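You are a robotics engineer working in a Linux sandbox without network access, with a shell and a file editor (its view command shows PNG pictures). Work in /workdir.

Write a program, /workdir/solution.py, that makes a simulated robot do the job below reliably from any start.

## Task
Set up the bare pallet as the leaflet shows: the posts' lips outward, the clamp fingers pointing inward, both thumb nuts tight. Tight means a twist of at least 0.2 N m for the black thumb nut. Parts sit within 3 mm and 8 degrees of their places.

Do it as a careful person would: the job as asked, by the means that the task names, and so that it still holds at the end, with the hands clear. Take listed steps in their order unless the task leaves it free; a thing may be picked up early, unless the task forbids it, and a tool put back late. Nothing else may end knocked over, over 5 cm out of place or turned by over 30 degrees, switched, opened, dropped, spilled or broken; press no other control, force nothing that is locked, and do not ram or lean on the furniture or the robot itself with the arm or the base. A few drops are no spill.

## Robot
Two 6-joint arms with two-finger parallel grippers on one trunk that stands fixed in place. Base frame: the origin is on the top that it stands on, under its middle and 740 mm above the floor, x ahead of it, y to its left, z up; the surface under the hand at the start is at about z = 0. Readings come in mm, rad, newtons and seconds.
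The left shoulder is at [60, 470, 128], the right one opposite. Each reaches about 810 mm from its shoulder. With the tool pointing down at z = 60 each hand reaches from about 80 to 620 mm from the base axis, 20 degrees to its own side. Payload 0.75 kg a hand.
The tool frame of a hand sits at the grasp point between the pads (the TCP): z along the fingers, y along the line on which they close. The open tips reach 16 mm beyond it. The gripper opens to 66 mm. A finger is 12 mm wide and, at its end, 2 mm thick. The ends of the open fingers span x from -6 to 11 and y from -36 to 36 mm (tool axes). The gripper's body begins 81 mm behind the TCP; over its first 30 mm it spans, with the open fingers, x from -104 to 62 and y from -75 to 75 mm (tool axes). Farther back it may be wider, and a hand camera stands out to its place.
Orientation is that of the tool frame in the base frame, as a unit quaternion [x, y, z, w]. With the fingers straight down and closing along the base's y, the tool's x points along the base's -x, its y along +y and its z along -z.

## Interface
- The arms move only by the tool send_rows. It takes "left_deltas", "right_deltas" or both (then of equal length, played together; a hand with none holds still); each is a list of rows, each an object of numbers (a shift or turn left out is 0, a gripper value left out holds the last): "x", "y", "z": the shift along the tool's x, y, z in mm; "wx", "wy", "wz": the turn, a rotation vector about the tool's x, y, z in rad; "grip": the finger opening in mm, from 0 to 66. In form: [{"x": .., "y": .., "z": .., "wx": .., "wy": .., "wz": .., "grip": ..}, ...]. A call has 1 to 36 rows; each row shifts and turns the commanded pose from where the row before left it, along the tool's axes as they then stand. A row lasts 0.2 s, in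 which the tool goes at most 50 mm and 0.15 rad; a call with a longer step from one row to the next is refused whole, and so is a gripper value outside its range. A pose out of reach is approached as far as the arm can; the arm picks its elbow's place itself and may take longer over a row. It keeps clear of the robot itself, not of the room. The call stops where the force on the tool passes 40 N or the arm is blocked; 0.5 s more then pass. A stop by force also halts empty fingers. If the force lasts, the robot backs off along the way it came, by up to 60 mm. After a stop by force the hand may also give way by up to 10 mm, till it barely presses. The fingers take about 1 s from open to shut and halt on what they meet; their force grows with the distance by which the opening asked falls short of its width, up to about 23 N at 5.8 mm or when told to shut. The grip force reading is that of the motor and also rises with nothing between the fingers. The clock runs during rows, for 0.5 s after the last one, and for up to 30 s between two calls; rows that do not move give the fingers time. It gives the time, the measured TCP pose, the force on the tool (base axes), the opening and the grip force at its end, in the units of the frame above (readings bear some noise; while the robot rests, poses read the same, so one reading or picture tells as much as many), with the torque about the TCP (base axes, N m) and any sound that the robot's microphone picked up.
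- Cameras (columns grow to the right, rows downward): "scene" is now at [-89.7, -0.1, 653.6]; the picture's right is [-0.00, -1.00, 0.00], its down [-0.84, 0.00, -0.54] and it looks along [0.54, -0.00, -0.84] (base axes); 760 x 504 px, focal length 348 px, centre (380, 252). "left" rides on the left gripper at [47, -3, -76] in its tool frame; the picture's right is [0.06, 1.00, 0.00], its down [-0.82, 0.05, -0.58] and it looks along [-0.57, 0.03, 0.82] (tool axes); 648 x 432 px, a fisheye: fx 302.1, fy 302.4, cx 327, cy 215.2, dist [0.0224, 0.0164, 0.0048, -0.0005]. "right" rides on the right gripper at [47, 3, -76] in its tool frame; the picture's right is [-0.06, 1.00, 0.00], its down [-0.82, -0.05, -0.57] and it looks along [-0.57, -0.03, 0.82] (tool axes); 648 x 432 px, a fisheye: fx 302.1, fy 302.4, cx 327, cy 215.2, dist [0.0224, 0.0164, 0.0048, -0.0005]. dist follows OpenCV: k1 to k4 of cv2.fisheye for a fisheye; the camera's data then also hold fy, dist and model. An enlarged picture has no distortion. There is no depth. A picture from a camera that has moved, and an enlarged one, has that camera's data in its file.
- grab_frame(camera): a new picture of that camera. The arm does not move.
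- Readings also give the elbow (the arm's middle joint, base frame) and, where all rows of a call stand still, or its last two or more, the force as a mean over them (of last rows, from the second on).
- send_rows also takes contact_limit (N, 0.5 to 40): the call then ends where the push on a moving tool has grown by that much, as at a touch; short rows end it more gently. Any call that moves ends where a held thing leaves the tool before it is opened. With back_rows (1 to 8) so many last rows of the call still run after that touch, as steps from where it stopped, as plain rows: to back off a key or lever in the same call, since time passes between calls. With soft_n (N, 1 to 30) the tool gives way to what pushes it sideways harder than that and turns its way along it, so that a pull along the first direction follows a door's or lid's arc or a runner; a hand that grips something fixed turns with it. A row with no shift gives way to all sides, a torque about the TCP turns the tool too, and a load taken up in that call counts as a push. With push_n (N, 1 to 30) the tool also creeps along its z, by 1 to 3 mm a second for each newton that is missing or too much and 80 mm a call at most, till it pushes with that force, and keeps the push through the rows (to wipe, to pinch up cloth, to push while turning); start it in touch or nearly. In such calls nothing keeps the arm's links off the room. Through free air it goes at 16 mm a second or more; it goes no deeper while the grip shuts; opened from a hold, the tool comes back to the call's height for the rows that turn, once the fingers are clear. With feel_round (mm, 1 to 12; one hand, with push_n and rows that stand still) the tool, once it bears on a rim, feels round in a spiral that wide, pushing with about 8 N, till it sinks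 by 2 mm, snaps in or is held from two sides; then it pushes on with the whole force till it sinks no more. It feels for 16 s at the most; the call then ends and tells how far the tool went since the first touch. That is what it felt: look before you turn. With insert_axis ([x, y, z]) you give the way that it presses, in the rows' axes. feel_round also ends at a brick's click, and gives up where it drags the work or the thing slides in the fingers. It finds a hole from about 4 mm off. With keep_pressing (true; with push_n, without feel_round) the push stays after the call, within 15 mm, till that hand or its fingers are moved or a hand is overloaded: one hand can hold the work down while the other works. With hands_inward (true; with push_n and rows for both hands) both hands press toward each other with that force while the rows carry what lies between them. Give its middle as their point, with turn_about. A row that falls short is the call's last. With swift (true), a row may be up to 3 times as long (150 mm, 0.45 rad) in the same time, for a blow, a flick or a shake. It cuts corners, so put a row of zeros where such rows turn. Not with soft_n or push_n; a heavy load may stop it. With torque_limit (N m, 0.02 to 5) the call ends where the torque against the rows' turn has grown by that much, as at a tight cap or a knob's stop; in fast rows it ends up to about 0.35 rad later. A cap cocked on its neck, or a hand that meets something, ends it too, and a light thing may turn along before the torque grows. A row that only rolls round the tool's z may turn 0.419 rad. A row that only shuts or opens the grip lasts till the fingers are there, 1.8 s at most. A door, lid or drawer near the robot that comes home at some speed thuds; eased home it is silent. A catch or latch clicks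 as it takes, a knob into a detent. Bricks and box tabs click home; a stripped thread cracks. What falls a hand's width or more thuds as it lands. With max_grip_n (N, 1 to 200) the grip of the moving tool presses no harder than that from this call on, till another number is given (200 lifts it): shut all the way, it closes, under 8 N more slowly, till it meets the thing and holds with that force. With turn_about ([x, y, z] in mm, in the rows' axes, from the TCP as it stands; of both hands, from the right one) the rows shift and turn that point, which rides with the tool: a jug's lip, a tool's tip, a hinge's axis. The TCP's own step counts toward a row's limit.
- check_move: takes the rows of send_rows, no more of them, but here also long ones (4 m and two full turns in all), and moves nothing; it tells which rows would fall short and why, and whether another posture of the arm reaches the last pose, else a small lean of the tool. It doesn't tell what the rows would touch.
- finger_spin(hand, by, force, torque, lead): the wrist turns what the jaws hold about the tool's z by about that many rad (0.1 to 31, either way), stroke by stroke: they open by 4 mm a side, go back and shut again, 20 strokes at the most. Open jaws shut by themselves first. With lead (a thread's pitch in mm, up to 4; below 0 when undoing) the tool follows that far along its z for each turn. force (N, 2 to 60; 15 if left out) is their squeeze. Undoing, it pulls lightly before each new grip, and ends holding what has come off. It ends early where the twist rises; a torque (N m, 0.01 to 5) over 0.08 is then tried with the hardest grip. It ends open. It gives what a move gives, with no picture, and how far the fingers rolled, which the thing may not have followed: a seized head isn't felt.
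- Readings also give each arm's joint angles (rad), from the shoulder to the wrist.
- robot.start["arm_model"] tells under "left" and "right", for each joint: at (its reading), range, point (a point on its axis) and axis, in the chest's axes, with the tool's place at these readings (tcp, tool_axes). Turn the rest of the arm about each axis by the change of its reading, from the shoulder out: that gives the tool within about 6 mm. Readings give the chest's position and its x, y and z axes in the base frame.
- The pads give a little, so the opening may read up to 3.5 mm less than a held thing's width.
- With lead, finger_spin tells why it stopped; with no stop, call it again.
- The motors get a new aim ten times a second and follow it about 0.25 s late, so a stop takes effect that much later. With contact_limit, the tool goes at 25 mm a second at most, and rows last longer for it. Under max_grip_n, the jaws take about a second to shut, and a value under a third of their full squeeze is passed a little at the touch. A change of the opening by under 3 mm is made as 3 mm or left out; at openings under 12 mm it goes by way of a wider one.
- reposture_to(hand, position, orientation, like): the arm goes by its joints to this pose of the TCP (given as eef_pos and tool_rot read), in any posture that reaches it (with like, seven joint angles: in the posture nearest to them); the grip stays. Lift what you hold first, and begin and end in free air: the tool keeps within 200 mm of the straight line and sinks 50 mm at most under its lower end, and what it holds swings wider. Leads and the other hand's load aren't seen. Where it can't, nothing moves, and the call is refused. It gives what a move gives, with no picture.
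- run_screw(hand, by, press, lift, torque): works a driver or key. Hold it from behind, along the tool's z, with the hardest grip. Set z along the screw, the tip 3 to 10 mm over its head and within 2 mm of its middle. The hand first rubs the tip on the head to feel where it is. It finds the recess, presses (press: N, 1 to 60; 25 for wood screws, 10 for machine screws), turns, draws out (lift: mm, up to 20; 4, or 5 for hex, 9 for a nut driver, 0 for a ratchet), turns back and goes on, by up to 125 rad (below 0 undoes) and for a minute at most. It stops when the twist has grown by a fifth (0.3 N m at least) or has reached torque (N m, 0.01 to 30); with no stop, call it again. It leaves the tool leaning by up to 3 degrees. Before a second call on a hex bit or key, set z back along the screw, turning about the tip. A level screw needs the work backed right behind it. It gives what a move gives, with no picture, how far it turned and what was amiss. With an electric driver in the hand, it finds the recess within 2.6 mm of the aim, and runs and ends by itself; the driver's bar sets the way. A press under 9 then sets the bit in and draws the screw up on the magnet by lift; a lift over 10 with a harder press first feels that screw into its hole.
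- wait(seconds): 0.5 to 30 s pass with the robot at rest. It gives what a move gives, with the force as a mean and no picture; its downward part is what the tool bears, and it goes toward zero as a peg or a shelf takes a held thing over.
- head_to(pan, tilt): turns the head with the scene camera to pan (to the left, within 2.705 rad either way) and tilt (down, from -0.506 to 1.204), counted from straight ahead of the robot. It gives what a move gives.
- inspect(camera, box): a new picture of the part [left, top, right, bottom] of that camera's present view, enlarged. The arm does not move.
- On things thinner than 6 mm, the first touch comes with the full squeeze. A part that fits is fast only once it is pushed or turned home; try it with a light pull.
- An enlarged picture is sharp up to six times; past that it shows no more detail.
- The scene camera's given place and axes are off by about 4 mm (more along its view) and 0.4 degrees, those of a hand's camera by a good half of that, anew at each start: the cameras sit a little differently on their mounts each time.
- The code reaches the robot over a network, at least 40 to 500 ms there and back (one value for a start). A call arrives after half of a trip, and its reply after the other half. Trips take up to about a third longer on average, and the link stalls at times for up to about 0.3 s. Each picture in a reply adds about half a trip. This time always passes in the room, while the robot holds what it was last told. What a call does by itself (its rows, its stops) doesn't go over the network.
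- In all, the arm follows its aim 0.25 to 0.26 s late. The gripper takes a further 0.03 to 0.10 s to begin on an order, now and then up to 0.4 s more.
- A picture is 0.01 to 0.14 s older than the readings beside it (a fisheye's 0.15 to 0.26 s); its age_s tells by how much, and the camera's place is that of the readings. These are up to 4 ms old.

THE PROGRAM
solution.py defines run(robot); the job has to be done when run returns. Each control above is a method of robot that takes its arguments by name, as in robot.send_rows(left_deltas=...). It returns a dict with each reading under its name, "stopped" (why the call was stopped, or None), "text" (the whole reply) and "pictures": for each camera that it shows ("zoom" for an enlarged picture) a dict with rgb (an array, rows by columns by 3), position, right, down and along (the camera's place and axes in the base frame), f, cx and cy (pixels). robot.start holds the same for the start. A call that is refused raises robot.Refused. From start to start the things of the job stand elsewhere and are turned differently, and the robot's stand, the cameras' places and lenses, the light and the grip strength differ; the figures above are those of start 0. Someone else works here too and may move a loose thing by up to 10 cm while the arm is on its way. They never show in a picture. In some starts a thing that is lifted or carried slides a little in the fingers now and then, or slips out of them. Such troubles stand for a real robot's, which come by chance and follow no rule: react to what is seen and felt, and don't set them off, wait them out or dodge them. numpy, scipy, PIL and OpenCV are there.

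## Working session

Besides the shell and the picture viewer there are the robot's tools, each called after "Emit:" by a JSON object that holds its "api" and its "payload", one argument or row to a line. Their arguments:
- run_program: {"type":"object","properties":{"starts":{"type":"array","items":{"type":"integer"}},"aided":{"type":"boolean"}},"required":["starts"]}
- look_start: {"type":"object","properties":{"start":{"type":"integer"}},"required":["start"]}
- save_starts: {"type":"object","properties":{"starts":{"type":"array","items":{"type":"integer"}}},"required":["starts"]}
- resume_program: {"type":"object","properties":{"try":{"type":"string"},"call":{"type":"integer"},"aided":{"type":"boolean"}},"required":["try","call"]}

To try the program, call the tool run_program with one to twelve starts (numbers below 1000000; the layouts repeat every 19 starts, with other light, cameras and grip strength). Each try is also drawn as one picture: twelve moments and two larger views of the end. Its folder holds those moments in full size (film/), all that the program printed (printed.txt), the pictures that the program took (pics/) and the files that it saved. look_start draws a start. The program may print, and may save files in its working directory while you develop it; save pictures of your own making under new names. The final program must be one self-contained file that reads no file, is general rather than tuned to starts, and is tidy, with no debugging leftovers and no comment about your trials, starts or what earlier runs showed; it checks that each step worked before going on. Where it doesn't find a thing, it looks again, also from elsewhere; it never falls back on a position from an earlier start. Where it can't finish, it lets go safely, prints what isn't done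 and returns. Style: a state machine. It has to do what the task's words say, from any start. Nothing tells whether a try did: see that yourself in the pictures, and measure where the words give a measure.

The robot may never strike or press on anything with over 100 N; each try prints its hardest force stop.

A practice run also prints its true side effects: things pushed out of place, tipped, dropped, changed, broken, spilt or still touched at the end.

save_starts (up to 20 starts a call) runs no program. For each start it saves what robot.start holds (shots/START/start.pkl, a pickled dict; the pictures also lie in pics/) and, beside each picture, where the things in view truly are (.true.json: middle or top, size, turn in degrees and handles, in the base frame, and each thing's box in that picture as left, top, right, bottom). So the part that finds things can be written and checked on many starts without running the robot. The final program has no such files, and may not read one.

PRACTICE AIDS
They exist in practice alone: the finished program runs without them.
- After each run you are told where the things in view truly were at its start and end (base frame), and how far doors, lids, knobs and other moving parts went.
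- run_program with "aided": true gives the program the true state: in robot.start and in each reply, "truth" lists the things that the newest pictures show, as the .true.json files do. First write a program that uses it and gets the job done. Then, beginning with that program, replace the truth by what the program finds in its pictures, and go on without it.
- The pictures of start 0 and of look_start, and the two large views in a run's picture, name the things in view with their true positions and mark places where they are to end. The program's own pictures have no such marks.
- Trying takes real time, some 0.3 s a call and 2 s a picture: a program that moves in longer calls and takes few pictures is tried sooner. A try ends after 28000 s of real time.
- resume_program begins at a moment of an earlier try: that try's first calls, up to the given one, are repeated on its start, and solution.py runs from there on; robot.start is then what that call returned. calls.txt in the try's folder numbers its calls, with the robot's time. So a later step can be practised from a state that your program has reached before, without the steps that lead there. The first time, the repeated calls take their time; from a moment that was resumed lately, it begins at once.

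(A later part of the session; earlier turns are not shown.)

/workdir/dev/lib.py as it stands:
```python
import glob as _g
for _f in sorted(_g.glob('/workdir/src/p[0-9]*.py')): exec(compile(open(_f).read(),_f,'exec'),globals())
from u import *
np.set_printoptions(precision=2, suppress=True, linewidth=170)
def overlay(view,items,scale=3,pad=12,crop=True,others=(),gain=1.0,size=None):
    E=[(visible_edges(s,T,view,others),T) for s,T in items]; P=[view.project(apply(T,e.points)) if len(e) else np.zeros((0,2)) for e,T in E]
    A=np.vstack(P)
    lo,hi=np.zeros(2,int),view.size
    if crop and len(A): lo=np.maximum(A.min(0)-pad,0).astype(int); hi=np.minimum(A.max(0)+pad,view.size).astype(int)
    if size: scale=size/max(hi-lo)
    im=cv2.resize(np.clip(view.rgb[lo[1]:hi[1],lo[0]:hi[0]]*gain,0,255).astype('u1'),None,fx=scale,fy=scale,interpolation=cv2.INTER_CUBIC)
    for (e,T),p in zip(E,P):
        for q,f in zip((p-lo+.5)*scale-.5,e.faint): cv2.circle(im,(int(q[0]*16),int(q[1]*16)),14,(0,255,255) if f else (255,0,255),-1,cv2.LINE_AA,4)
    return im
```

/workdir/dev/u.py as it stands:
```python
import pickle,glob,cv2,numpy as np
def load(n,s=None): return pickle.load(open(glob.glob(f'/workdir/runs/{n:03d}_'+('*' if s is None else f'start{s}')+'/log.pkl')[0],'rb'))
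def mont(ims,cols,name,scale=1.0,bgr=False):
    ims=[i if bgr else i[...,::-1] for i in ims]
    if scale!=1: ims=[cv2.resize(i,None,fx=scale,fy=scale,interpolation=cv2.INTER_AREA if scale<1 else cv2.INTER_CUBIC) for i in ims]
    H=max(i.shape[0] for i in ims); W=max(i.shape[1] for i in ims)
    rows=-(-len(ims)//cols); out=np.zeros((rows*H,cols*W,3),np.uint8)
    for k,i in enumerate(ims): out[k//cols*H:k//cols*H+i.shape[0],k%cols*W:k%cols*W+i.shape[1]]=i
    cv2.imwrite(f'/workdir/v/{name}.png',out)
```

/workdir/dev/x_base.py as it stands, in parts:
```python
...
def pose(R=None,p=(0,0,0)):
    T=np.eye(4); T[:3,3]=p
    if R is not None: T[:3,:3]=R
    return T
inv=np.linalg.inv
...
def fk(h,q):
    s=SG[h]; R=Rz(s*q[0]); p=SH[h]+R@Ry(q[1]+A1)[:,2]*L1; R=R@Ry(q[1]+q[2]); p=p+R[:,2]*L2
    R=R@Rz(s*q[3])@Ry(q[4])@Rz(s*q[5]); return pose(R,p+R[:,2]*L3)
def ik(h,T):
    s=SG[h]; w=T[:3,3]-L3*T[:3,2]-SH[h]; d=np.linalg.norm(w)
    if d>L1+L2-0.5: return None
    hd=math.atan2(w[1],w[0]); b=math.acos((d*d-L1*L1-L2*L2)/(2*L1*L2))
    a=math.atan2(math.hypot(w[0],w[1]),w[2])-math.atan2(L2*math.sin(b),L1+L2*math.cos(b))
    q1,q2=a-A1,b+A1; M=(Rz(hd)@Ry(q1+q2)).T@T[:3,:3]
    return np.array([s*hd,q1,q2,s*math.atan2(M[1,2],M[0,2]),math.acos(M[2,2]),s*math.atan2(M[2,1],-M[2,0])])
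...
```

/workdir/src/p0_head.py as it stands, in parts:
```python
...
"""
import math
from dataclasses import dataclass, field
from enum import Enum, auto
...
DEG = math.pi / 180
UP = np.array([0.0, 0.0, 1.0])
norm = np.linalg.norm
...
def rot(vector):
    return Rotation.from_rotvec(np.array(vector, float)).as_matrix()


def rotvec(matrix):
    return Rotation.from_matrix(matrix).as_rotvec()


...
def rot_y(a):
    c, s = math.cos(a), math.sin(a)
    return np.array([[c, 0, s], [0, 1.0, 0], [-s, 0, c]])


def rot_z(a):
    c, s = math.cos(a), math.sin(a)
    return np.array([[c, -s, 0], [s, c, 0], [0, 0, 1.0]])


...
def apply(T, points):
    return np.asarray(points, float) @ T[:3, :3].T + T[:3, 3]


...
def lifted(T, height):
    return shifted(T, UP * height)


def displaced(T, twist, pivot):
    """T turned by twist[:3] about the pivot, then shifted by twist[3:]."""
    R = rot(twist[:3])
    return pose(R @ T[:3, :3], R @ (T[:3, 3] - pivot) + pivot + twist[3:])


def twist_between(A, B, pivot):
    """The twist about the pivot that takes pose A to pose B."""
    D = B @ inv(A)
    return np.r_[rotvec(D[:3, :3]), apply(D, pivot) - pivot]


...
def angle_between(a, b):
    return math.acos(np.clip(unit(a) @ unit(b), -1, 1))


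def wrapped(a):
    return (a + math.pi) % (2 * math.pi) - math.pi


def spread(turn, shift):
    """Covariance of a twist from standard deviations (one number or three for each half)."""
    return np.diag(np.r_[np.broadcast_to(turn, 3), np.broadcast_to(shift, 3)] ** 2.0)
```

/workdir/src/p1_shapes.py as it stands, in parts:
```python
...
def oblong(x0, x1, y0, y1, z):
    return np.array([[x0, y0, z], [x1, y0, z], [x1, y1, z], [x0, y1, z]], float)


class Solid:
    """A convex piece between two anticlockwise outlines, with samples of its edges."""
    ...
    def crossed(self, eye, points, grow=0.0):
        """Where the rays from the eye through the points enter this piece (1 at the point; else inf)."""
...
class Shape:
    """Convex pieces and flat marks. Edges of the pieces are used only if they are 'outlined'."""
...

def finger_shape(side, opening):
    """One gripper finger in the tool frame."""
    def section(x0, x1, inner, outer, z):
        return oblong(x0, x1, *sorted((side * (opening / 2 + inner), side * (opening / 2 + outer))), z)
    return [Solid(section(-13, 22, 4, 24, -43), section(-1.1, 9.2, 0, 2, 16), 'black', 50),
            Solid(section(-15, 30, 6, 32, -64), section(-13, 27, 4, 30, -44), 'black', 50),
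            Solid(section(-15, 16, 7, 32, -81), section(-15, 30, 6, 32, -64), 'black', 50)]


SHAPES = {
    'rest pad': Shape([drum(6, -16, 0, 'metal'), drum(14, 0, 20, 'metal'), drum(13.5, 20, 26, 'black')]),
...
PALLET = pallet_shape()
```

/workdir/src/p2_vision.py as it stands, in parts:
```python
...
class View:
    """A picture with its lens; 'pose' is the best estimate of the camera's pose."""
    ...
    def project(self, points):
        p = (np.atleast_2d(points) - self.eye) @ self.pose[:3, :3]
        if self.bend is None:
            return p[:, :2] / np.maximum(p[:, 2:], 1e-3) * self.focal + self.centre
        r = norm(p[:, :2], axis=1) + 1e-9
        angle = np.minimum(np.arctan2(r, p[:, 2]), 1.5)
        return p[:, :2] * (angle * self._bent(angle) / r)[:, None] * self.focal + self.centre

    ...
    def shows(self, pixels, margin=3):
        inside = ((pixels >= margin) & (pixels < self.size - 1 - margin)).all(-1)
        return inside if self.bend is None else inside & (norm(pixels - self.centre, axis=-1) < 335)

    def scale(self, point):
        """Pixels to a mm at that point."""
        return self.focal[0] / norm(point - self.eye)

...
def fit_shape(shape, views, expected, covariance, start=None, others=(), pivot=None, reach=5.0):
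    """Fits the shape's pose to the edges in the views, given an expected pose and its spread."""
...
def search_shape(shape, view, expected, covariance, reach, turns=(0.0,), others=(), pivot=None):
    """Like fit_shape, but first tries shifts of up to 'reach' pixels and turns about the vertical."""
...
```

View /workdir/v/a.png

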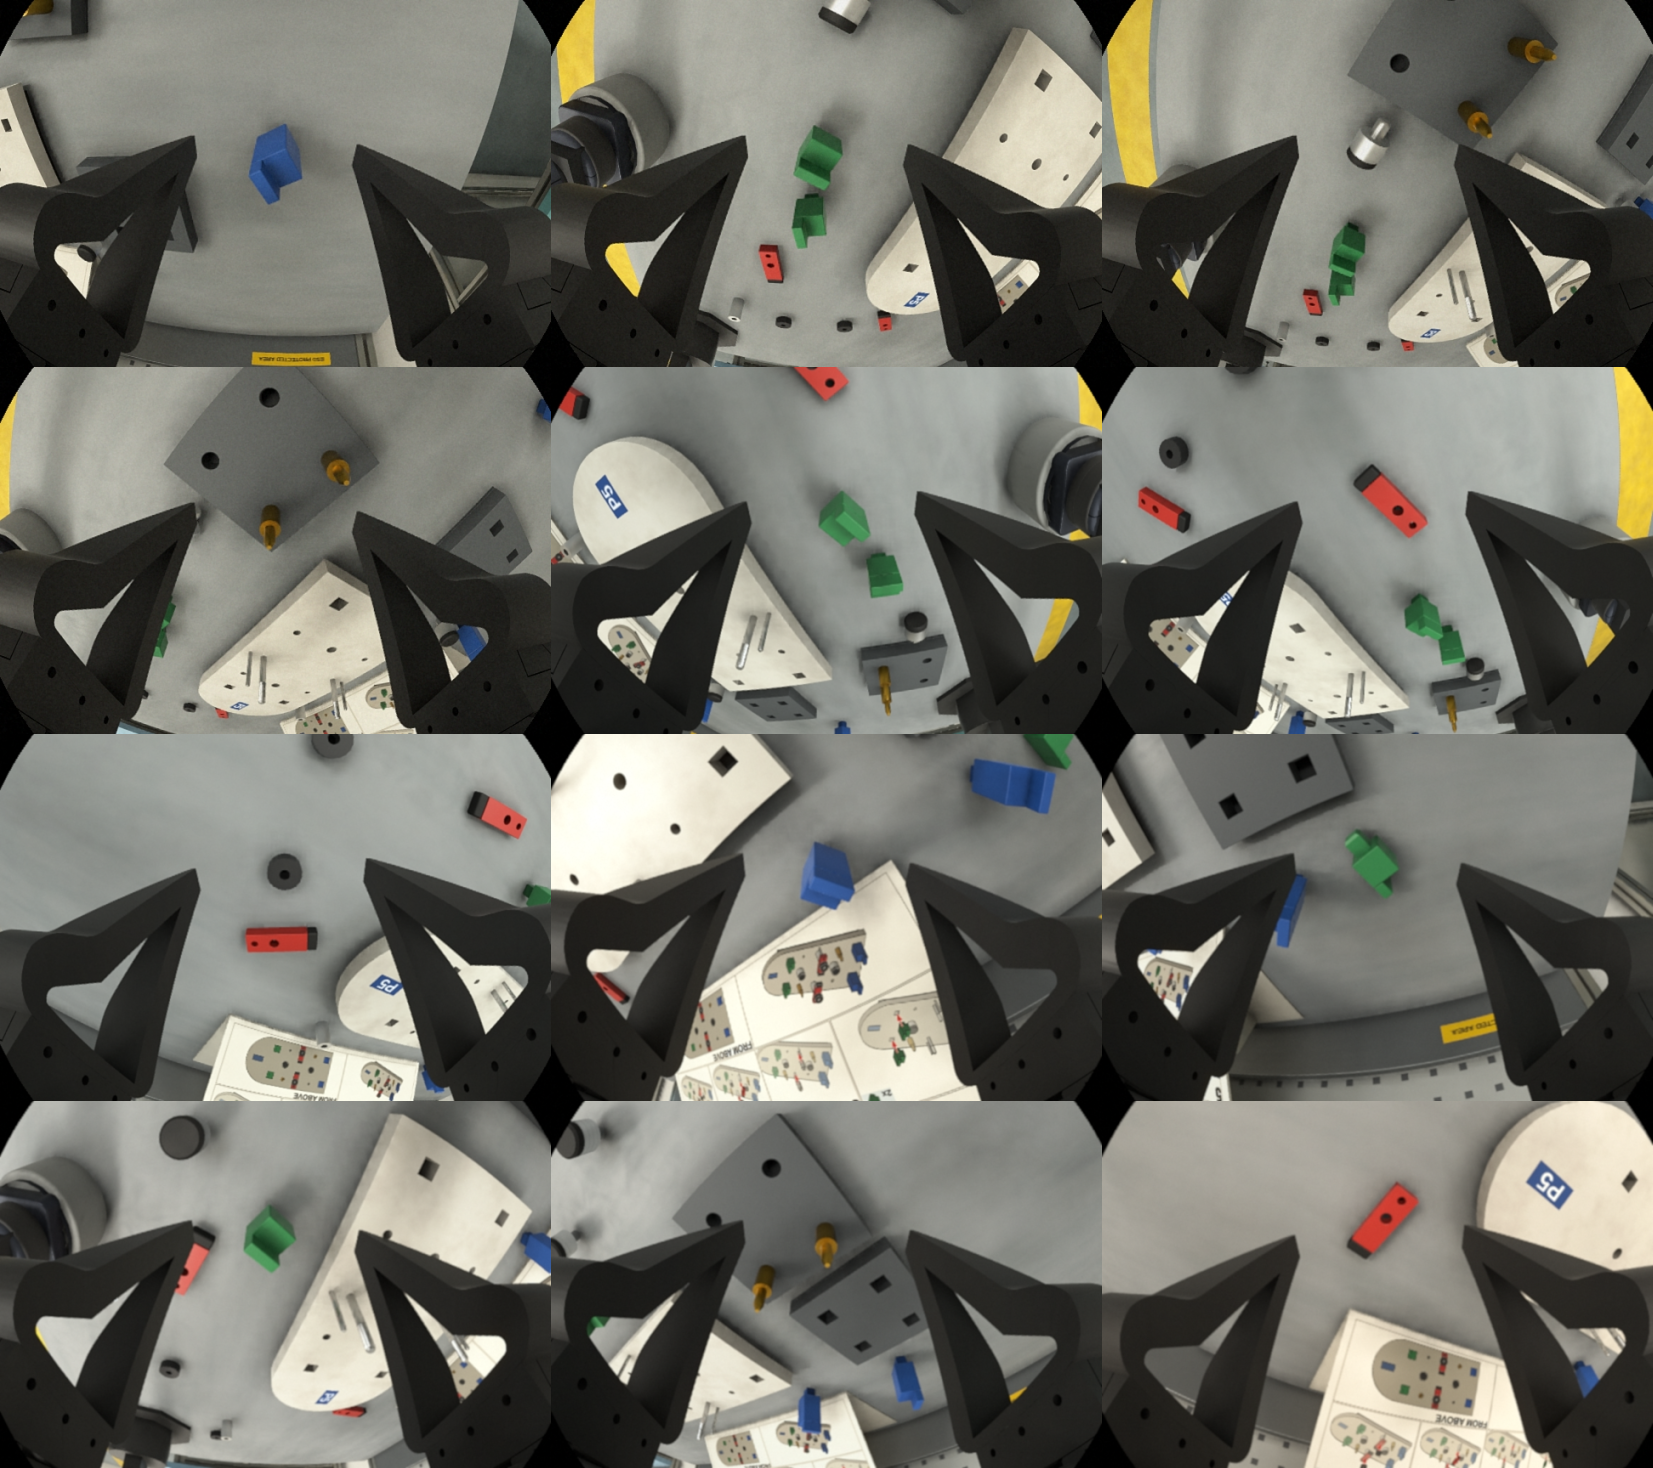

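View /workdir/v/b.png

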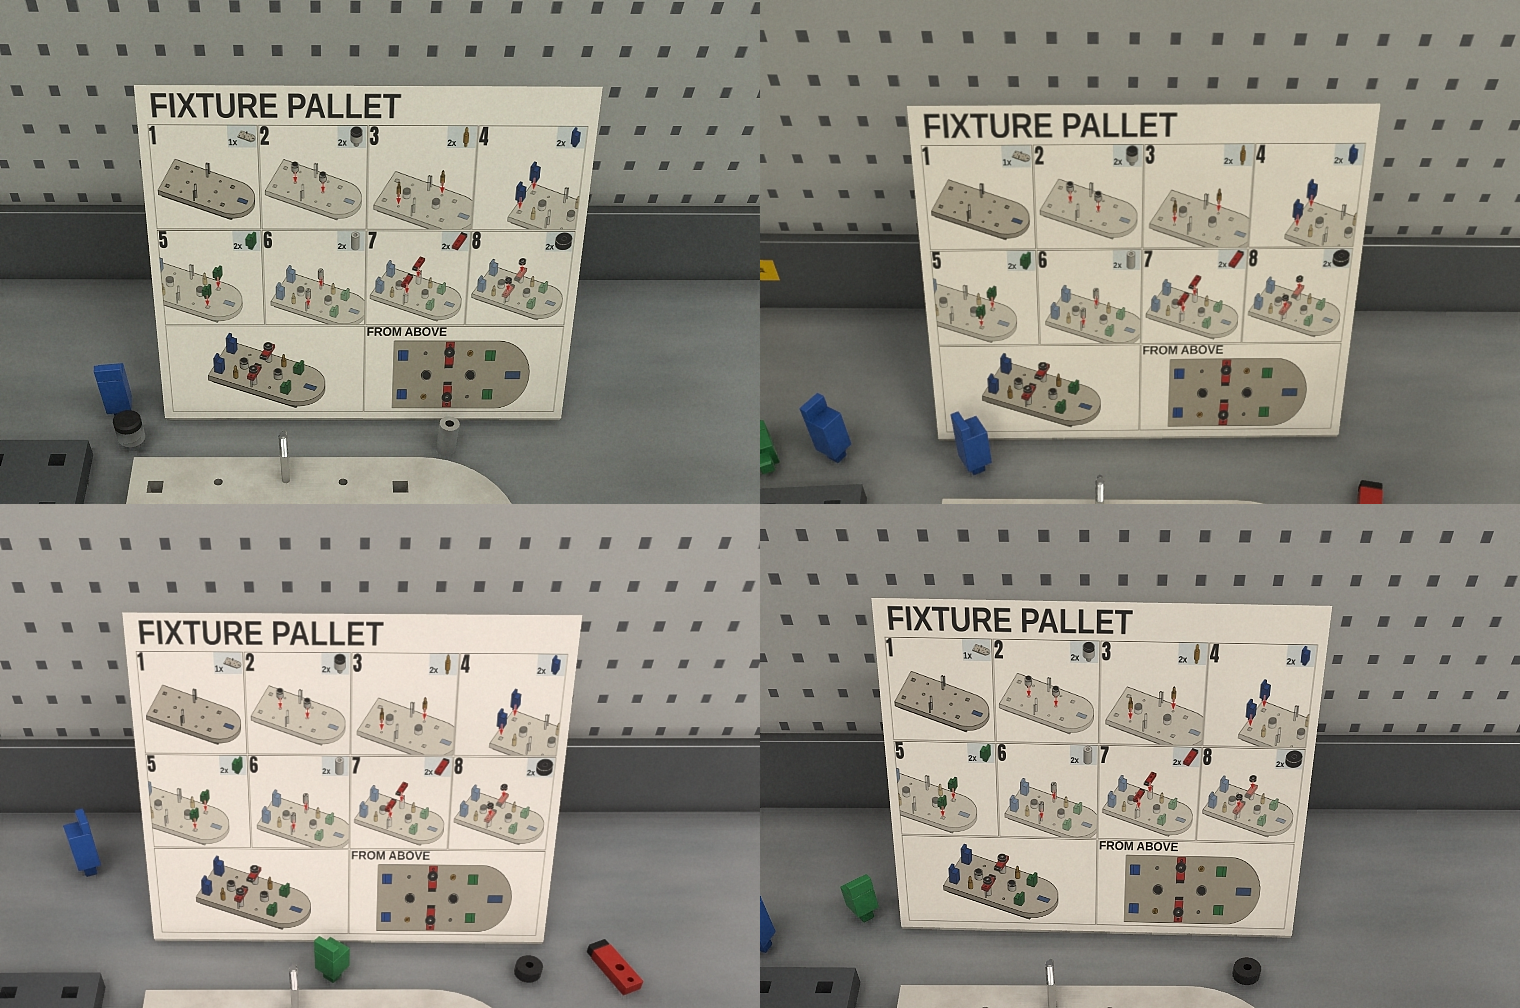

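```bash
cd /workdir/dev; python3 -c "
from lib import *
import x_base as xb, json
for s in range(19):
    S=pickle.load(open(f'/workdir/shots/{s}/start.pkl','rb'))
    o=[]
    for h in('left','right'):
        M=pose(Rotation.from_quat(S[h+'_tool_rot']).as_matrix(),S[h+'_eef_pos']); q=np.delete(S[h+'_joint angles'],2)
        o.append(abs(xb.ik(h,M)-q).max()*1000)
        mo=inv(M)@View(S['pictures'][h]).read; o+= [*mo[:3,3],*(rotvec(mo[:3,:3])/DEG)]
    T=[t for t in json.load(open(glob.glob(f'/workdir/shots/{s}/pics/*scene.true.json')[0])) if 1] if 0 else None
    print(s,np.array(o),S['pictures']['scene']['f'])
print(S['left_tool_rot'],S['left_eef_pos'],S['left_joint angles'],{k:v for k,v in S['pictures']['left'].items() if k!='rgb'})
print(S['arm_model']['left'])
"; cat ../shots/5/pics/*scene.true.json | head -c 600
```

```text
0 [  2.16  46.8   -1.97 -75.96 -27.95 -26.48  83.62   3.71  47.74   2.65 -74.46 -26.73 -28.49  90.28] 348.5
1 [  3.74  47.35  -3.47 -76.08 -28.07 -26.38  83.63   2.84  46.18   2.83 -74.16 -26.77 -28.46  90.2 ] 362.5
2 [  4.32  47.44  -2.62 -75.87 -28.03 -26.58  83.7    2.22  46.88   2.04 -73.95 -26.83 -28.71  90.27] 317.6
3 [  2.28  47.06  -3.44 -76.04 -27.98 -26.49  83.48   2.74  46.03   3.03 -74.17 -26.8  -28.57  90.12] 335.5
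4 [  2.85  47.36  -2.44 -75.76 -28.12 -26.41  83.65   2.86  47.09   2.1  -74.27 -26.99 -28.38  90.3 ] 324.8
5 [  2.51  47.05  -3.48 -75.96 -28.13 -26.33  83.6    2.89  46.32   3.34 -73.99 -26.95 -28.47  90.27] 333.0
6 [  1.67  47.3   -3.03 -75.57 -28.13 -26.5   83.57   1.91  46.53   2.89 -74.38 -26.89 -28.57  90.27] 350.9
7 [  3.07  47.19  -3.22 -75.77 -27.98 -26.44  83.59   1.39  46.43   2.69 -74.28 -26.68 -28.58  90.23] 320.0
8 [  2.24  46.95  -3.17 -76.08 -28.11 -26.46  83.51   3.5   46.57   3.68 -74.28 -26.83 -28.45  90.21] 364.8
9 [  1.1   46.74  -2.4  -75.97 -28.01 -26.5   83.48   4.15  47.28   3.38 -74.67 -26.71 -28.53  90.2 ] 322.9
10 [  3.46  46.7   -2.37 -75.96 -28.05 -26.4   83.66   3.31  47.82   3.39 -74.47 -26.82 -28.54  90.3 ] 317.7
11 [  5.35  46.89  -3.47 -75.87 -28.04 -26.31  83.47   1.9   46.47   3.43 -74.17 -26.75 -28.47  90.14] 348.0
12 [  3.26  47.25  -3.23 -75.87 -28.05 -26.33  83.61   5.28  46.13   2.98 -74.66 -26.72 -28.4   90.23] 320.3
13 [  4.    47.4   -3.13 -76.16 -28.08 -26.28  83.68   4.1   46.23   2.49 -73.98 -26.79 -28.46  90.23] 301.1
14 [  3.74  46.79  -3.52 -76.07 -28.23 -26.39  83.46   2.38  46.88   3.64 -74.28 -26.94 -28.47  90.13] 372.4
15 [  2.53  46.81  -3.24 -76.05 -28.01 -26.49  83.56   2.47  46.89   3.91 -73.96 -26.83 -28.48  90.15] 342.6
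16 [  4.21  46.35  -2.33 -76.05 -27.96 -26.32  83.61   1.9   47.58   2.85 -74.37 -26.78 -28.46  90.14] 393.0
17 [  2.89  47.06  -2.18 -76.05 -28.09 -26.44  83.62   3.08  47.93   2.45 -74.17 -26.84 -28.48  90.2 ] 299.9
18 [  6.65  46.44  -3.11 -76.37 -28.09 -26.42  83.65   1.7   47.26   3.38 -74.07 -26.87 -28.6   90.27] 333.7
[0.003, 1.0, 0.007, -0.003] [279.0, 72.4, 277.3] [1.068, 0.407, 0.0, 0.833, 0.0, 1.918, 1.061] {'position': array([233. ,  68.5, 353.9]), 'right': array([-0.05,  1.  ,  0.01]), 'down': array([0.82, 0.04, 0.57]), 'along': array([ 0.57,  0.04, -0.82]), 'f': 302.1, 'cx': 327.0, 'cy': 215.2, 'fy': 302.4, 'dist': array([ 0.02,  0.02,  0.  , -0.  ]), 'model': 'fisheye', 'age_s': 0.23}
{'at': [1.06744, 0.40753, 0.0, 0.83287, 0.00017, 1.91742, 1.06151], 'range': [[-3.05433, 3.05433], [-1.81514, 1.22173], [0.0, 0.0], [0.03491, 3.10669], [-3.05433, 3.05433], [-1.8326, 2.19911], [-3.05433, 3.05433]], 'point': [[60.0, 470.0, -48.0], [60.0, 470.0, 0.0], [60.0, 470.0, 0.0], [143.7, 318.0, 251.9], [235.0, 152.2, 316.8], [280.6, 69.4, 349.2], [279.8, 70.9, 244.5]], 'axis': [[0.0, 0.0, -1.0], [0.876, 0.4824, 0.0], [0.0, 0.0, 0.0], [0.876, 0.4824, 0.0], [-0.4563, 0.8286, -0.3245], [0.876, 0.4823, -0.0002], [0.008, -0.0141, 0.9999]], 'slides': [False, False, False, False, False, False, False], 'tcp': [279.1, 72.2, 149.5], 'tool_axes': [[-1.0, 0.0053, 0.0073], [0.0054, 0.9999, 0.014], [-0.0072, 0.0141, -0.9999]]}
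{"time_s": 0.0, "things": [{"name": "tall corner post", "centre": [300.0, 455.0, 37.0], "size": [26.0, 26.0, 74.0], "yaw": 10.0, "tilt": 0, "foot_top_z": [0.0, 74.0], "box": [158, 236, 185, 258]}, {"name": "tall corner post", "centre": [365.0, 230.0, 37.0], "size": [26.0, 26.0, 74.0], "yaw": 90.0, "tilt": 0, "foot_top_z": [0.0, 74.0], "box": [272, 209, 289, 235]}, {"name": "short corner post", "centre": [516.0, 38.0, 28.0], "size": [26.0, 26.0, 56.0], "yaw": -171.0, "tilt": 0, "foot_top_z": [0.0, 56.0], "box": [359, 166, 371, 187]}, {"name": "short corner post", "centre": [597.0, 286.0, 28.0],
```

```bash
cd /workdir/dev; python3 -c "
from lib import *
import x_base as xb
for s in (0,6,10,13):
  for h in('left','right'):
    A=[];B=[]
    for l in load(6,s):
        if l.get('cam')!=h: continue
        S=l['last']; M=pose(Rotation.from_quat(S[h+'_tool_rot']).as_matrix(),S[h+'_eef_pos']); q=np.delete(S[h+'_joint angles'],2); C=View(l['pic']).read
        for L,T in((A,M),(B,xb.fk(h,q))):
            mo=inv(T)@C; L.append([*mo[:3,3],*(rotvec(mo[:3,:3])/DEG)])
    print(s,h,'eef',np.mean(A,0),np.std(A,0),'\n      q',np.mean(B,0),np.std(B,0))
np.set_printoptions(precision=7); print(l['pic']['right'],l['pic']['position'],l['pic']['f'])
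"
```

```text
0 left eef [ 47.11  -2.5  -75.88 -28.02 -26.54  83.65] [0.37 0.33 0.15 0.1  0.06 0.06] 
      q [ 47.4   -2.61 -75.89 -28.07 -26.58  83.6 ] [0.48 0.5  0.39 0.07 0.09 0.05]
0 right eef [ 47.52   2.91 -74.15 -26.83 -28.51  90.25] [0.62 0.5  0.22 0.09 0.08 0.07] 
      q [ 47.78   3.02 -74.1  -26.84 -28.57  90.28] [0.77 0.67 0.32 0.07 0.08 0.05]
6 left eef [ 47.12  -3.01 -75.85 -28.13 -26.42  83.63] [0.38 0.3  0.15 0.08 0.06 0.07] 
      q [ 47.33  -3.04 -75.76 -28.13 -26.46  83.6 ] [0.47 0.47 0.3  0.06 0.06 0.05]
6 right eef [ 46.85   2.5  -74.45 -26.86 -28.53  90.23] [0.5  0.4  0.22 0.11 0.07 0.05] 
      q [ 47.15   2.48 -74.43 -26.87 -28.61  90.27] [0.52 0.33 0.4  0.1  0.05 0.04]
10 left eef [ 46.78  -2.54 -75.9  -28.04 -26.42  83.63] [0.34 0.32 0.27 0.04 0.05 0.07] 
      q [ 47.05  -2.62 -75.9  -28.1  -26.47  83.61] [0.28 0.5  0.27 0.05 0.07 0.09]
10 right eef [ 47.24   3.3  -74.25 -26.85 -28.51  90.25] [0.68 0.37 0.19 0.07 0.05 0.04] 
      q [ 47.46   3.31 -74.34 -26.91 -28.56  90.23] [0.75 0.56 0.38 0.05 0.05 0.04]
13 left eef [ 47.18  -3.07 -75.98 -28.06 -26.39  83.6 ] [0.34 0.3  0.16 0.06 0.05 0.05] 
      q [ 47.51  -3.05 -76.12 -28.13 -26.45  83.55] [0.48 0.54 0.29 0.05 0.03 0.06]
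13 right eef [ 46.89   2.3  -74.1  -26.91 -28.46  90.23] [0.77 0.41 0.23 0.06 0.07 0.07] 
      q [ 47.14   2.36 -74.07 -26.91 -28.52  90.26] [0.65 0.54 0.39 0.08 0.05 0.05]
[-0.8137  0.5813  0.0034] [ 183.3 -271.1  202.2] 302.1
```

```bash
cd /workdir/src; cat > p3_arm.py <<'EOF'
# ------------------------------------------------------------------ the robot

UPPER_ARM, FOREARM, HAND_LENGTH = 305.94, 300.0, 199.7
ELBOW_BEND = math.atan2(60, 300)
JOINTS_LOW = np.array([-2.6, -1.7, ELBOW_BEND + 0.22, -2.6, 0.25, -3.0])
JOINTS_HIGH = np.array([2.6, 1.2, 2.95, 2.6, 2.17, 3.0])
JOINTS_USUAL = np.array([0.8, 0.4, 1.1, 0.0, 1.5, 0.0])
FRICTION = np.array([4.0, 12.0, 8.0, 4.0, 5.0, 4.5]) / 1000     # how far a joint trails its aim
DITHER = np.array([6.0, 15.0, -12.0, 5.0, 7.0, 6.0]) / 1000
WIDE_OPEN = 66.0
BENCH_MIDDLE = np.array([350.0, 0.0, 30.0])
ERROR_SPREAD = np.r_[np.array([0.7, 0.6, 0.7, 2, 2, 2]) * DEG, np.full(6, 0.1 * DEG),
                     np.full(3, 0.2 * DEG), np.full(3, 3.0), np.full(3, 0.25 * DEG), np.full(3, 1.5)]


class Stopped(Exception):
    """A move ended early, or was refused."""


class Rig:
    """The link to the robot, with its latest readings."""

    def __init__(self, robot):
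        self.robot, self.readings = robot, dict(robot.start)
        self.arms = [Arm(self, 'left'), Arm(self, 'right')]

    def call(self, control, **arguments):
        try:
            reply = getattr(self.robot, control)(**arguments)
        except self.robot.Refused as refusal:
            raise Stopped(f'{control} was refused: {refusal}') from refusal
        self.readings.update(reply)
        return reply

    def picture(self, camera, window=None):
        if window is None:
            return View(self.call('grab_frame', camera=camera)['pictures'][camera])
        return View(self.call('inspect', camera=camera, box=[round(float(b)) for b in window])['pictures']['zoom'])


class Arm:
    """One arm: its kinematics, what is known of its errors, and its moves.

    Joints are given as the motors read them. The errors (joint offsets and gains, a shift of the
    base and one of the hand) turn them into the hand's true pose; a Kalman filter learns them.
    """

    def __init__(self, rig, name):
        self.rig, self.name = rig, name
        self.side = 1 if name == 'left' else -1
        self.shoulder = np.add(rig.readings['chest position'], rig.readings['arm_model'][name]['point'][1])
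        self.errors, self.doubt = np.zeros(24), np.diag(ERROR_SPREAD ** 2)
        self.lens = View(rig.readings['pictures'][name])
        self.aim = self.read_pose()
        self.joints = self.inverse(self.aim)
        self.read_mount = self.mount = inv(self.aim) @ self.lens.read
        self.settled = False

    def reading(self, what):
        return self.rig.readings[f'{self.name}_{what}']

    def read_pose(self):
        return pose(Rotation.from_quat(self.reading('tool_rot')).as_matrix(), self.reading('eef_pos'))

    @property
    def opening(self):
        return self.reading('opening')

    # ---- kinematics

    def elbow(self, q):
        return self.shoulder + rot_z(-self.side * q[0]) @ rot_y(q[1] + ELBOW_BEND)[:, 2] * UPPER_ARM

    def forward(self, q):
        R = rot_z(-self.side * q[0]) @ rot_y(q[1] + q[2])
        wrist = self.elbow(q) + R[:, 2] * FOREARM
        R = R @ rot_z(-self.side * q[3]) @ rot_y(q[4]) @ rot_z(-self.side * q[5])
        return pose(R, wrist + R[:, 2] * HAND_LENGTH)

    def inverse(self, T):
        w = T[:3, 3] - HAND_LENGTH * T[:3, 2] - self.shoulder
        heading = math.atan2(w[1], w[0])
        bend = math.acos(max(-1.0, min(1.0, (w @ w - UPPER_ARM ** 2 - FOREARM ** 2) / (2 * UPPER_ARM * FOREARM))))
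        lean = (math.atan2(math.hypot(w[0], w[1]), w[2])
                - math.atan2(FOREARM * math.sin(bend), UPPER_ARM + FOREARM * math.cos(bend)))
        M = (rot_z(heading) @ rot_y(lean + bend)).T @ T[:3, :3]
        return np.array([-self.side * heading, lean - ELBOW_BEND, bend + ELBOW_BEND,
                         -self.side * math.atan2(M[1, 2], M[0, 2]), math.acos(max(-1.0, min(1.0, M[2, 2]))),
                         -self.side * math.atan2(M[2, 1], -M[2, 0])])

    def pose_at(self, q, errors=None):
        e = self.errors if errors is None else errors
        T = self.forward(q + e[:6] + e[6:12] * (q - JOINTS_USUAL)) @ pose(rot(e[18:21]), e[21:])
        return displaced(T, e[12:18], BENCH_MIDDLE)

    def joints_for(self, T):
        e = self.errors
        q = self.inverse(inv(displaced(np.eye(4), e[12:18], BENCH_MIDDLE)) @ T @ inv(pose(rot(e[18:21]), e[21:])))
        q = (q - e[:6] + e[6:12] * JOINTS_USUAL) / (1 + e[6:12])
        return np.r_[q[:5], wrapped(q[5])]

    @property
    def pose(self):
        return self.pose_at(self.joints)

    # ---- seeing

    def look(self, at=None, span=0.0):
        """A picture from the hand's camera; with 'at', an enlarged one of 'span' mm round that point."""
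        window = None
        if at is not None:
            self.lens.pose = self.pose @ self.mount
            half = np.clip(self.lens.scale(at) * span / 2, 45, 180)
            middle = self.lens.project(at)[0].clip(half, self.lens.size - half)
            window = np.r_[middle - half, middle + half]
        view = self.rig.picture(self.name, window)
        camera = self.forward(self.joints) @ self.read_mount
        turned = inv(camera[:3, :3]) @ view.read[:3, :3]
        if window is None or angle_between(turned[:, 2], UP) < DEG / 2:
            self._take_joints(self.inverse(view.read @ inv(self.read_mount)))
        self.place_view(view)
        return view

    def place_view(self, view):
        view.pose = self.pose @ self.mount
        view.blockers = [(fingers(self.opening + 2), self.pose)]

    def _take_joints(self, q):
        self.joints = q
        if self.settled:
            self.aim = self.forward(q)

    def find_fingertips(self):
        """Learns where the camera sits on the hand from the open fingers' outline."""
        view = self.look(apply(self.pose, [0, 0, 5]), 82)
        view.pose, view.blockers = self.read_mount, []
        shape, loose = fingertips(self.opening), spread(0.01 * DEG, 3.0)
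        fit = search_shape(shape, view, np.eye(4), loose, 50)
        fit = fit_shape(shape, [view], np.eye(4), loose, fit.pose, reach=12)
        if fit.share > 0.6:
            self.mount = inv(fit.pose) @ self.read_mount
        return fit.share > 0.6

    def sensitivity(self):
        """How the hand's twist about its grasp point depends on each of the errors."""
        T, steps = self.pose, np.diag(ERROR_SPREAD / 100)
        return np.stack([twist_between(T, self.pose_at(self.joints, self.errors + step), T[:3, 3]) / step.sum()
                         for step in steps], 1)

    def calibrate(self, view, pallet, others):
        """Learns from where the pallet shows in the view. Tells whether it showed clearly."""
        for _ in range(3):
            H, pivot = self.sensitivity(), self.pose[:3, 3]
            expected = H @ self.doubt @ H.T + H[:, :6] @ H[:, :6].T * 0.0005 ** 2 + spread(0.04 * DEG, 0.2)
            turn, shift = (math.sqrt(np.trace(part)) for part in (expected[:3, :3], expected[3:, 3:]))
            start, rough = pallet, shift > 4
            if rough:
                turns = np.linspace(-2, 2, 7) * turn / 1.7
                start = search_shape(PALLET, view, pallet, expected, 35, turns, others, pivot).pose
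            reach = 12 if rough else 4 + shift * view.scale(pivot)
            fit = fit_shape(PALLET, [view], pallet, 4 * expected, start, others, pivot, reach)
            twist = twist_between(fit.pose, pallet, pivot)
            surprise = twist @ np.linalg.solve(expected, twist)
            if fit.count < (120 if rough else 25) or fit.share < 0.62 or surprise > 150:
                return False
            self.errors = self.errors + self.doubt @ H.T @ np.linalg.solve(expected, twist)
            if norm(twist[:3]) < 0.7 * DEG:
                break
            self.place_view(view)
        weight = 4 * fit.information @ inv(expected @ (4 * fit.information) + np.eye(6))
        self.doubt = self.doubt - self.doubt @ H.T @ weight @ H @ self.doubt
        self._take_joints(self.joints_for(pallet @ inv(fit.pose) @ view.pose @ inv(self.mount)))
        self.place_view(view)
        return True

    # ---- moving

    def _rows(self, aims):
        rows = []
        for aim in aims:
            step = inv(self.aim) @ aim
            turn = rotvec(step[:3, :3])
            count = 1 + int(max(norm(step[:3, 3]) / 49, norm(turn) / 0.148))
            for k in range(count):
                shift = rot(-turn * k / count) @ step[:3, 3] / count
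                rows.append(dict(zip(('x', 'y', 'z', 'wx', 'wy', 'wz'), np.r_[shift, turn / count].tolist())))
            self.aim = aim
        return rows

    def use(self, control, **arguments):
        """Calls a control that moves this arm by its own rules."""
        try:
            return self.rig.call(control, **arguments)
        finally:
            self.aim, self.settled = self.read_pose(), False
            self.joints = self.inverse(self.aim)

    def send(self, path, grip=None, **options):
        """Plays the joint aims of the path, one a row."""
        rows = self._rows([self.forward(q) for q in path])
        if grip is not None:
            rows[0]['grip'] = float(grip)
        aim = self.aim
        for first in range(0, len(rows), 36):
            reply = self.use('send_rows', **{f'{self.name}_deltas': rows[first:first + 36]}, **options)
            if reply['stopped']:
                raise Stopped(reply['stopped'])
        self.aim = aim
        self.doubt[:6, :6] += np.eye(6) * (0.015 * DEG) ** 2
        return reply

    def joint_line(self, a, b, pace):
        """Joints from a to b, easing in and out, at up to 'pace' mm a row."""
        probes = [self.forward(a + (b - a) * k / 4) for k in range(5)]
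        length = max(max(norm(B[:3, 3] - A[:3, 3]) / pace, norm(rotvec(A[:3, :3].T @ B[:3, :3])) / 0.14)
                     for A, B in zip(probes, probes[1:]))
        share = np.linspace(0, 1, 3 + int(5 * length))[1:]
        return list(a + np.outer(share - 0.25 * np.sin(2 * math.pi * share) / (2 * math.pi), b - a))

    def straight_line(self, a, T, pace):
        """Joints that take the hand straight from where joints a put it to T."""
        A = self.pose_at(a)
        twist = twist_between(A, T, A[:3, 3])
        count = 1 + int(max(norm(twist[3:]) / pace, norm(twist[:3]) / (0.006 * pace)))
        return [self.joints_for(displaced(A, twist * (k + 1) / count, A[:3, 3])) for k in range(count)]

    def follow(self, path, dither=0.0, grip=None, **options):
        """Follows the joints of the path, leading each by its friction.

        With dither, the joints then swing ever less about the last place, which frees them from
        their friction and leaves the hand there within a fraction of a millimetre.
        """
        steps = np.diff([self.joints, *path], axis=0)
        aims = [q + FRICTION * np.tanh(step / 0.001) for q, step in zip(path, steps)]
        if dither:
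            sizes = np.linspace(dither, 0.4, 6 + 2 * round(2 * dither))
            aims += [path[-1] + DITHER * size * (-1) ** k for k, size in enumerate(sizes)] + [path[-1]]
        reply = self.send(aims, grip, **options)
        if dither:
            self.settled = True
            self._take_joints(self.joints)
        return reply

    def glide(self, T, pace=12.0, dither=0.0, grip=None, **options):
        return self.follow(self.straight_line(self.joints, T, pace), dither, grip, **options)

    def set_grip(self, opening, **options):
        aim, settled = self.aim, self.settled
        reply = self.use('send_rows', **{f'{self.name}_deltas': [{'grip': float(opening)}]}, **options)
        if not reply['stopped']:
            self.aim, self.settled = aim, settled
        return reply


EOF
python3 - <<'EOF'
import re
p='/workdir/src/p1_shapes.py'; s=open(p).read()
a=s.index("def finger_shape"); b=s.index("SHAPES = {")
s=s[:a]+'''def finger_piece(side, opening, back, front, step=50.0):
    """A piece of a gripper finger between two sections (x from, x to, inner y, outer y, z)."""
    def section(x0, x1, inner, outer, z):
        return oblong(x0, x1, *sorted((side * (opening / 2 + inner), side * (opening / 2 + outer))), z)
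    return Solid(section(*back), section(*front), 'black', step)


FINGER_END = (-0.9, 9.2, -0.1, 1.7, 16)


def fingertips(opening):
    shape = Shape([finger_piece(side, opening, (-10.1, 13.5, 2.4, 15, -10), FINGER_END, 1.5) for side in (-1, 1)])
    for solid in shape.solids:
        solid.samples = solid.samples[solid.samples[:, 2] > -9] * np.r_[np.ones(12), 0]
    return shape


@functools.lru_cache(maxsize=None)
def _fingers(opening):
    sections = [(-15, 16, 7, 32, -81), (-15, 30, 6, 32, -64), (-17, 24, 4, 30, -44),
                (-10.1, 13.5, 1.5, 15, -10), FINGER_END]
    return Shape([finger_piece(side, opening, *pair) for side in (-1, 1) for pair in zip(sections, sections[1:])])


def fingers(opening):
    """Both gripper fingers in the tool frame."""
    return _fingers(round(opening))


'''+s[b:]
open(p,'w').write(s)
p='/workdir/src/p0_head.py'; s=open(p).read()
s=s.replace("import math\n","import functools\nimport math\n"); open(p,'w').write(s)
EOF
cd ../dev; python3 -c "
from lib import *
for s in (0,6):
  for l in load(6,s):
    if l['tag'] in('tip66','tip66z','tip20z'): 
        p=l['pic']; print(l['tag'],l['box'],p['f'],p['cx'],p['cy'],p['along'],p['right'])
"
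```

```text
tip66 None 302.1 327.0 215.2 [ 0.57  0.02 -0.82] [-0.05  1.   -0.01]
tip66z (205, 100, 445, 260) 739.3 329.8 421.4 [ 0.57  0.02 -0.82] [-0.05  1.   -0.01]
tip20z (265, 120, 385, 220) 1561.3 334.6 568.3 [ 0.56  0.02 -0.82] [-0.06  1.   -0.01]
tip66 None 302.1 327.0 215.2 [ 0.56 -0.03 -0.83] [0.06 1.   0.01]
tip66z (205, 100, 445, 260) 739.3 329.8 421.4 [ 0.56 -0.03 -0.83] [0.06 1.   0.01]
tip20z (265, 120, 385, 220) 1561.3 334.6 568.3 [ 0.56 -0.03 -0.83] [0.06 1.   0.01]
tip66 None 302.1 327.0 215.2 [ 0.57  0.03 -0.82] [-0.06  1.   -0.  ]
tip66z (205, 100, 445, 260) 739.3 329.8 421.4 [ 0.57  0.03 -0.82] [-0.06  1.   -0.  ]
tip20z (265, 120, 385, 220) 1561.3 334.6 568.3 [ 0.57  0.03 -0.82] [-0.06  1.   -0.  ]
tip66 None 302.1 327.0 215.2 [ 0.57 -0.03 -0.82] [0.06 1.   0.01]
tip66z (205, 100, 445, 260) 739.3 329.8 421.4 [ 0.57 -0.03 -0.82] [0.06 1.   0.01]
tip20z (265, 120, 385, 220) 1561.3 334.6 568.3 [ 0.57 -0.03 -0.82] [0.06 1.   0.01]
```

```bash
cd /workdir; df -h . | tail -1; ls runs/006_start0/pics | head -8; head -12 runs/006_start0/calls.txt
python3 - <<'EOF'
p='/workdir/src/p3_arm.py'; s=open(p).read()
s=s.replace('''        camera = self.forward(self.joints) @ self.read_mount
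        turned = inv(camera[:3, :3]) @ view.read[:3, :3]
        if window is None or angle_between(turned[:, 2], UP) < DEG / 2:
            self._take_joints(self.inverse(view.read @ inv(self.read_mount)))
''','''        self._take_joints(self.inverse(view.read @ inv(self.read_mount)))
''')
open(p,'w').write(s)
EOF
cd dev; cat > y_base.py <<'EOF'

# ---- experiment helpers
import pickle, time
np.set_printoptions(precision=2, suppress=True, linewidth=160)
LOG=[]
def down(p,yaw=0,tilt=0): return pose(rot_z(yaw*DEG)@rot_y(math.pi+tilt*DEG),p)
def note(tag,**k): LOG.append(dict(tag=tag,**k))
def keep(tag,view,**k):
    note(tag,view=dict(rgb=view.rgb,pose=view.pose,read=view.read,focal=view.focal,centre=view.centre,bend=view.bend),**k)
def save(): pickle.dump(LOG,open('log.pkl','wb'))
def goj(a,T,pace=42,dither=0,grip=None): return a.follow(a.joint_line(a.joints,a.joints_for(T),pace),dither,grip)
def off(a,T):
    t=twist_between(T,a.pose,T[:3,3]); return np.r_[t[3:],t[:3]/DEG]
PAL={0:(390,10),6:(340,-40),10:(390,10),13:(390,10)}
def setup(robot,names=('left','right')):
    rig=Rig(robot); truth=robot.start['truth']
    P=[t for t in truth if 'pallet' in t['name']]
    px,py=P[0]['centre'][:2] if P else (390,10)
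    W=pose(rot_z(-math.pi/2),(px,py+40,PALLET_TOP))
    for a in rig.arms:
        a.glide(lifted(a.pose,max(0,220-a.pose[2,3])),30); goj(a,down((330,470*a.side,220)))
    for a in rig.arms:
        if a.name not in names: continue
        s=a.side
        print(a.name,'tips',a.find_fingertips(),(a.mount-a.read_mount)[:3,3])
        for p,yaw,tilt in [((px-90,py+40+60*s,170),0,0),((px-20,py+40+40*s,170),-90*s,0),((px,py+40+80*s,170),-170*s,0),((px-40,py+40,150),-60*s,-25)]:
            goj(a,down(p,yaw,tilt)); v=a.look(); before=a.pose; ok=a.calibrate(v,W,()); print(' cal',ok,off(a,before))
        goj(a,down((330,470*s,220)))
    return rig,W,truth
EOF
cat > mk.sh <<'EOF'
#!/bin/bash
# mk.sh file... : library + given dev files -> solution.py
cd /workdir/dev; cat ../src/p[0-9]*.py "$@" > ../solution.py; python3 -m py_compile ../solution.py && wc -l ../solution.py; rm -rf ../__pycache__
EOF
chmod +x mk.sh
cat > e4.py <<'EOF'
def run(robot):
    rig,W,truth=setup(robot)
    for a in rig.arms:
        s=a.side
        for p,yaw,tilt in [((230,400*s,110),-60*s,-30),((330,420*s,110),-100*s,-30),((250,230*s,130),0,-10),((300,140*s,130),-70*s,-35),((450,200*s,130),-170*s,0),((220,60*s,130),10*s,-10)]:
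            goj(a,lifted(a.pose,40)); goj(a,down(p,yaw,tilt)); v=a.look(); ok=a.calibrate(v,W,()); n=0
            things=[dict(name='stud',centre=apply(W,[0,70*k,30]),size=[40,40,62]) for k in(-1,1)]+[t for t in truth if 'block' not in t['name'] and 'pallet' not in t['name']]
            for t in things:
                c=np.array(t['centre'],float); px=v.project(c)[0]
                if norm(c-v.eye)>290 or not v.shows(px,40) or norm(px-v.centre)>230: continue
                b,H=v.blockers[0]; loc=apply(inv(H),c+np.array([[0,0,0],[0,0,12],[0,0,-12],[12,0,0],[-12,0,0],[0,12,0],[0,-12,0]])); eye=apply(inv(H),v.eye)
                if any((x.crossed(eye,loc)<1).any() for x in b.solids): continue
                z=a.look(c,norm(t['size'])*1.25); z.pose=v.pose; keep('dim',z,thing=t); n+=1
            print(a.name,ok,n)
        goj(a,lifted(a.pose,40)); goj(a,down((330,470*s,220)))
    save()
EOF
./mk.sh y_base.py e4.py
```

```text
/dev/vda        252G  1.8G   80G   3% /
000_left.json
000_left.png
000_right.json
000_right.png
000_scene.json
000_scene.png
007_scene.json
007_scene.png
1 1.1 s send_rows
2 3.7 s send_rows
3 4.8 s send_rows
4 7.9 s send_rows
5 9.1 s head_to
6 9.2 s grab_frame
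7 9.5 s inspect
8 10.0 s inspect
9 10.2 s inspect
10 10.5 s inspect
11 10.8 s inspect
12 11.1 s inspect
822 ../solution.py
```

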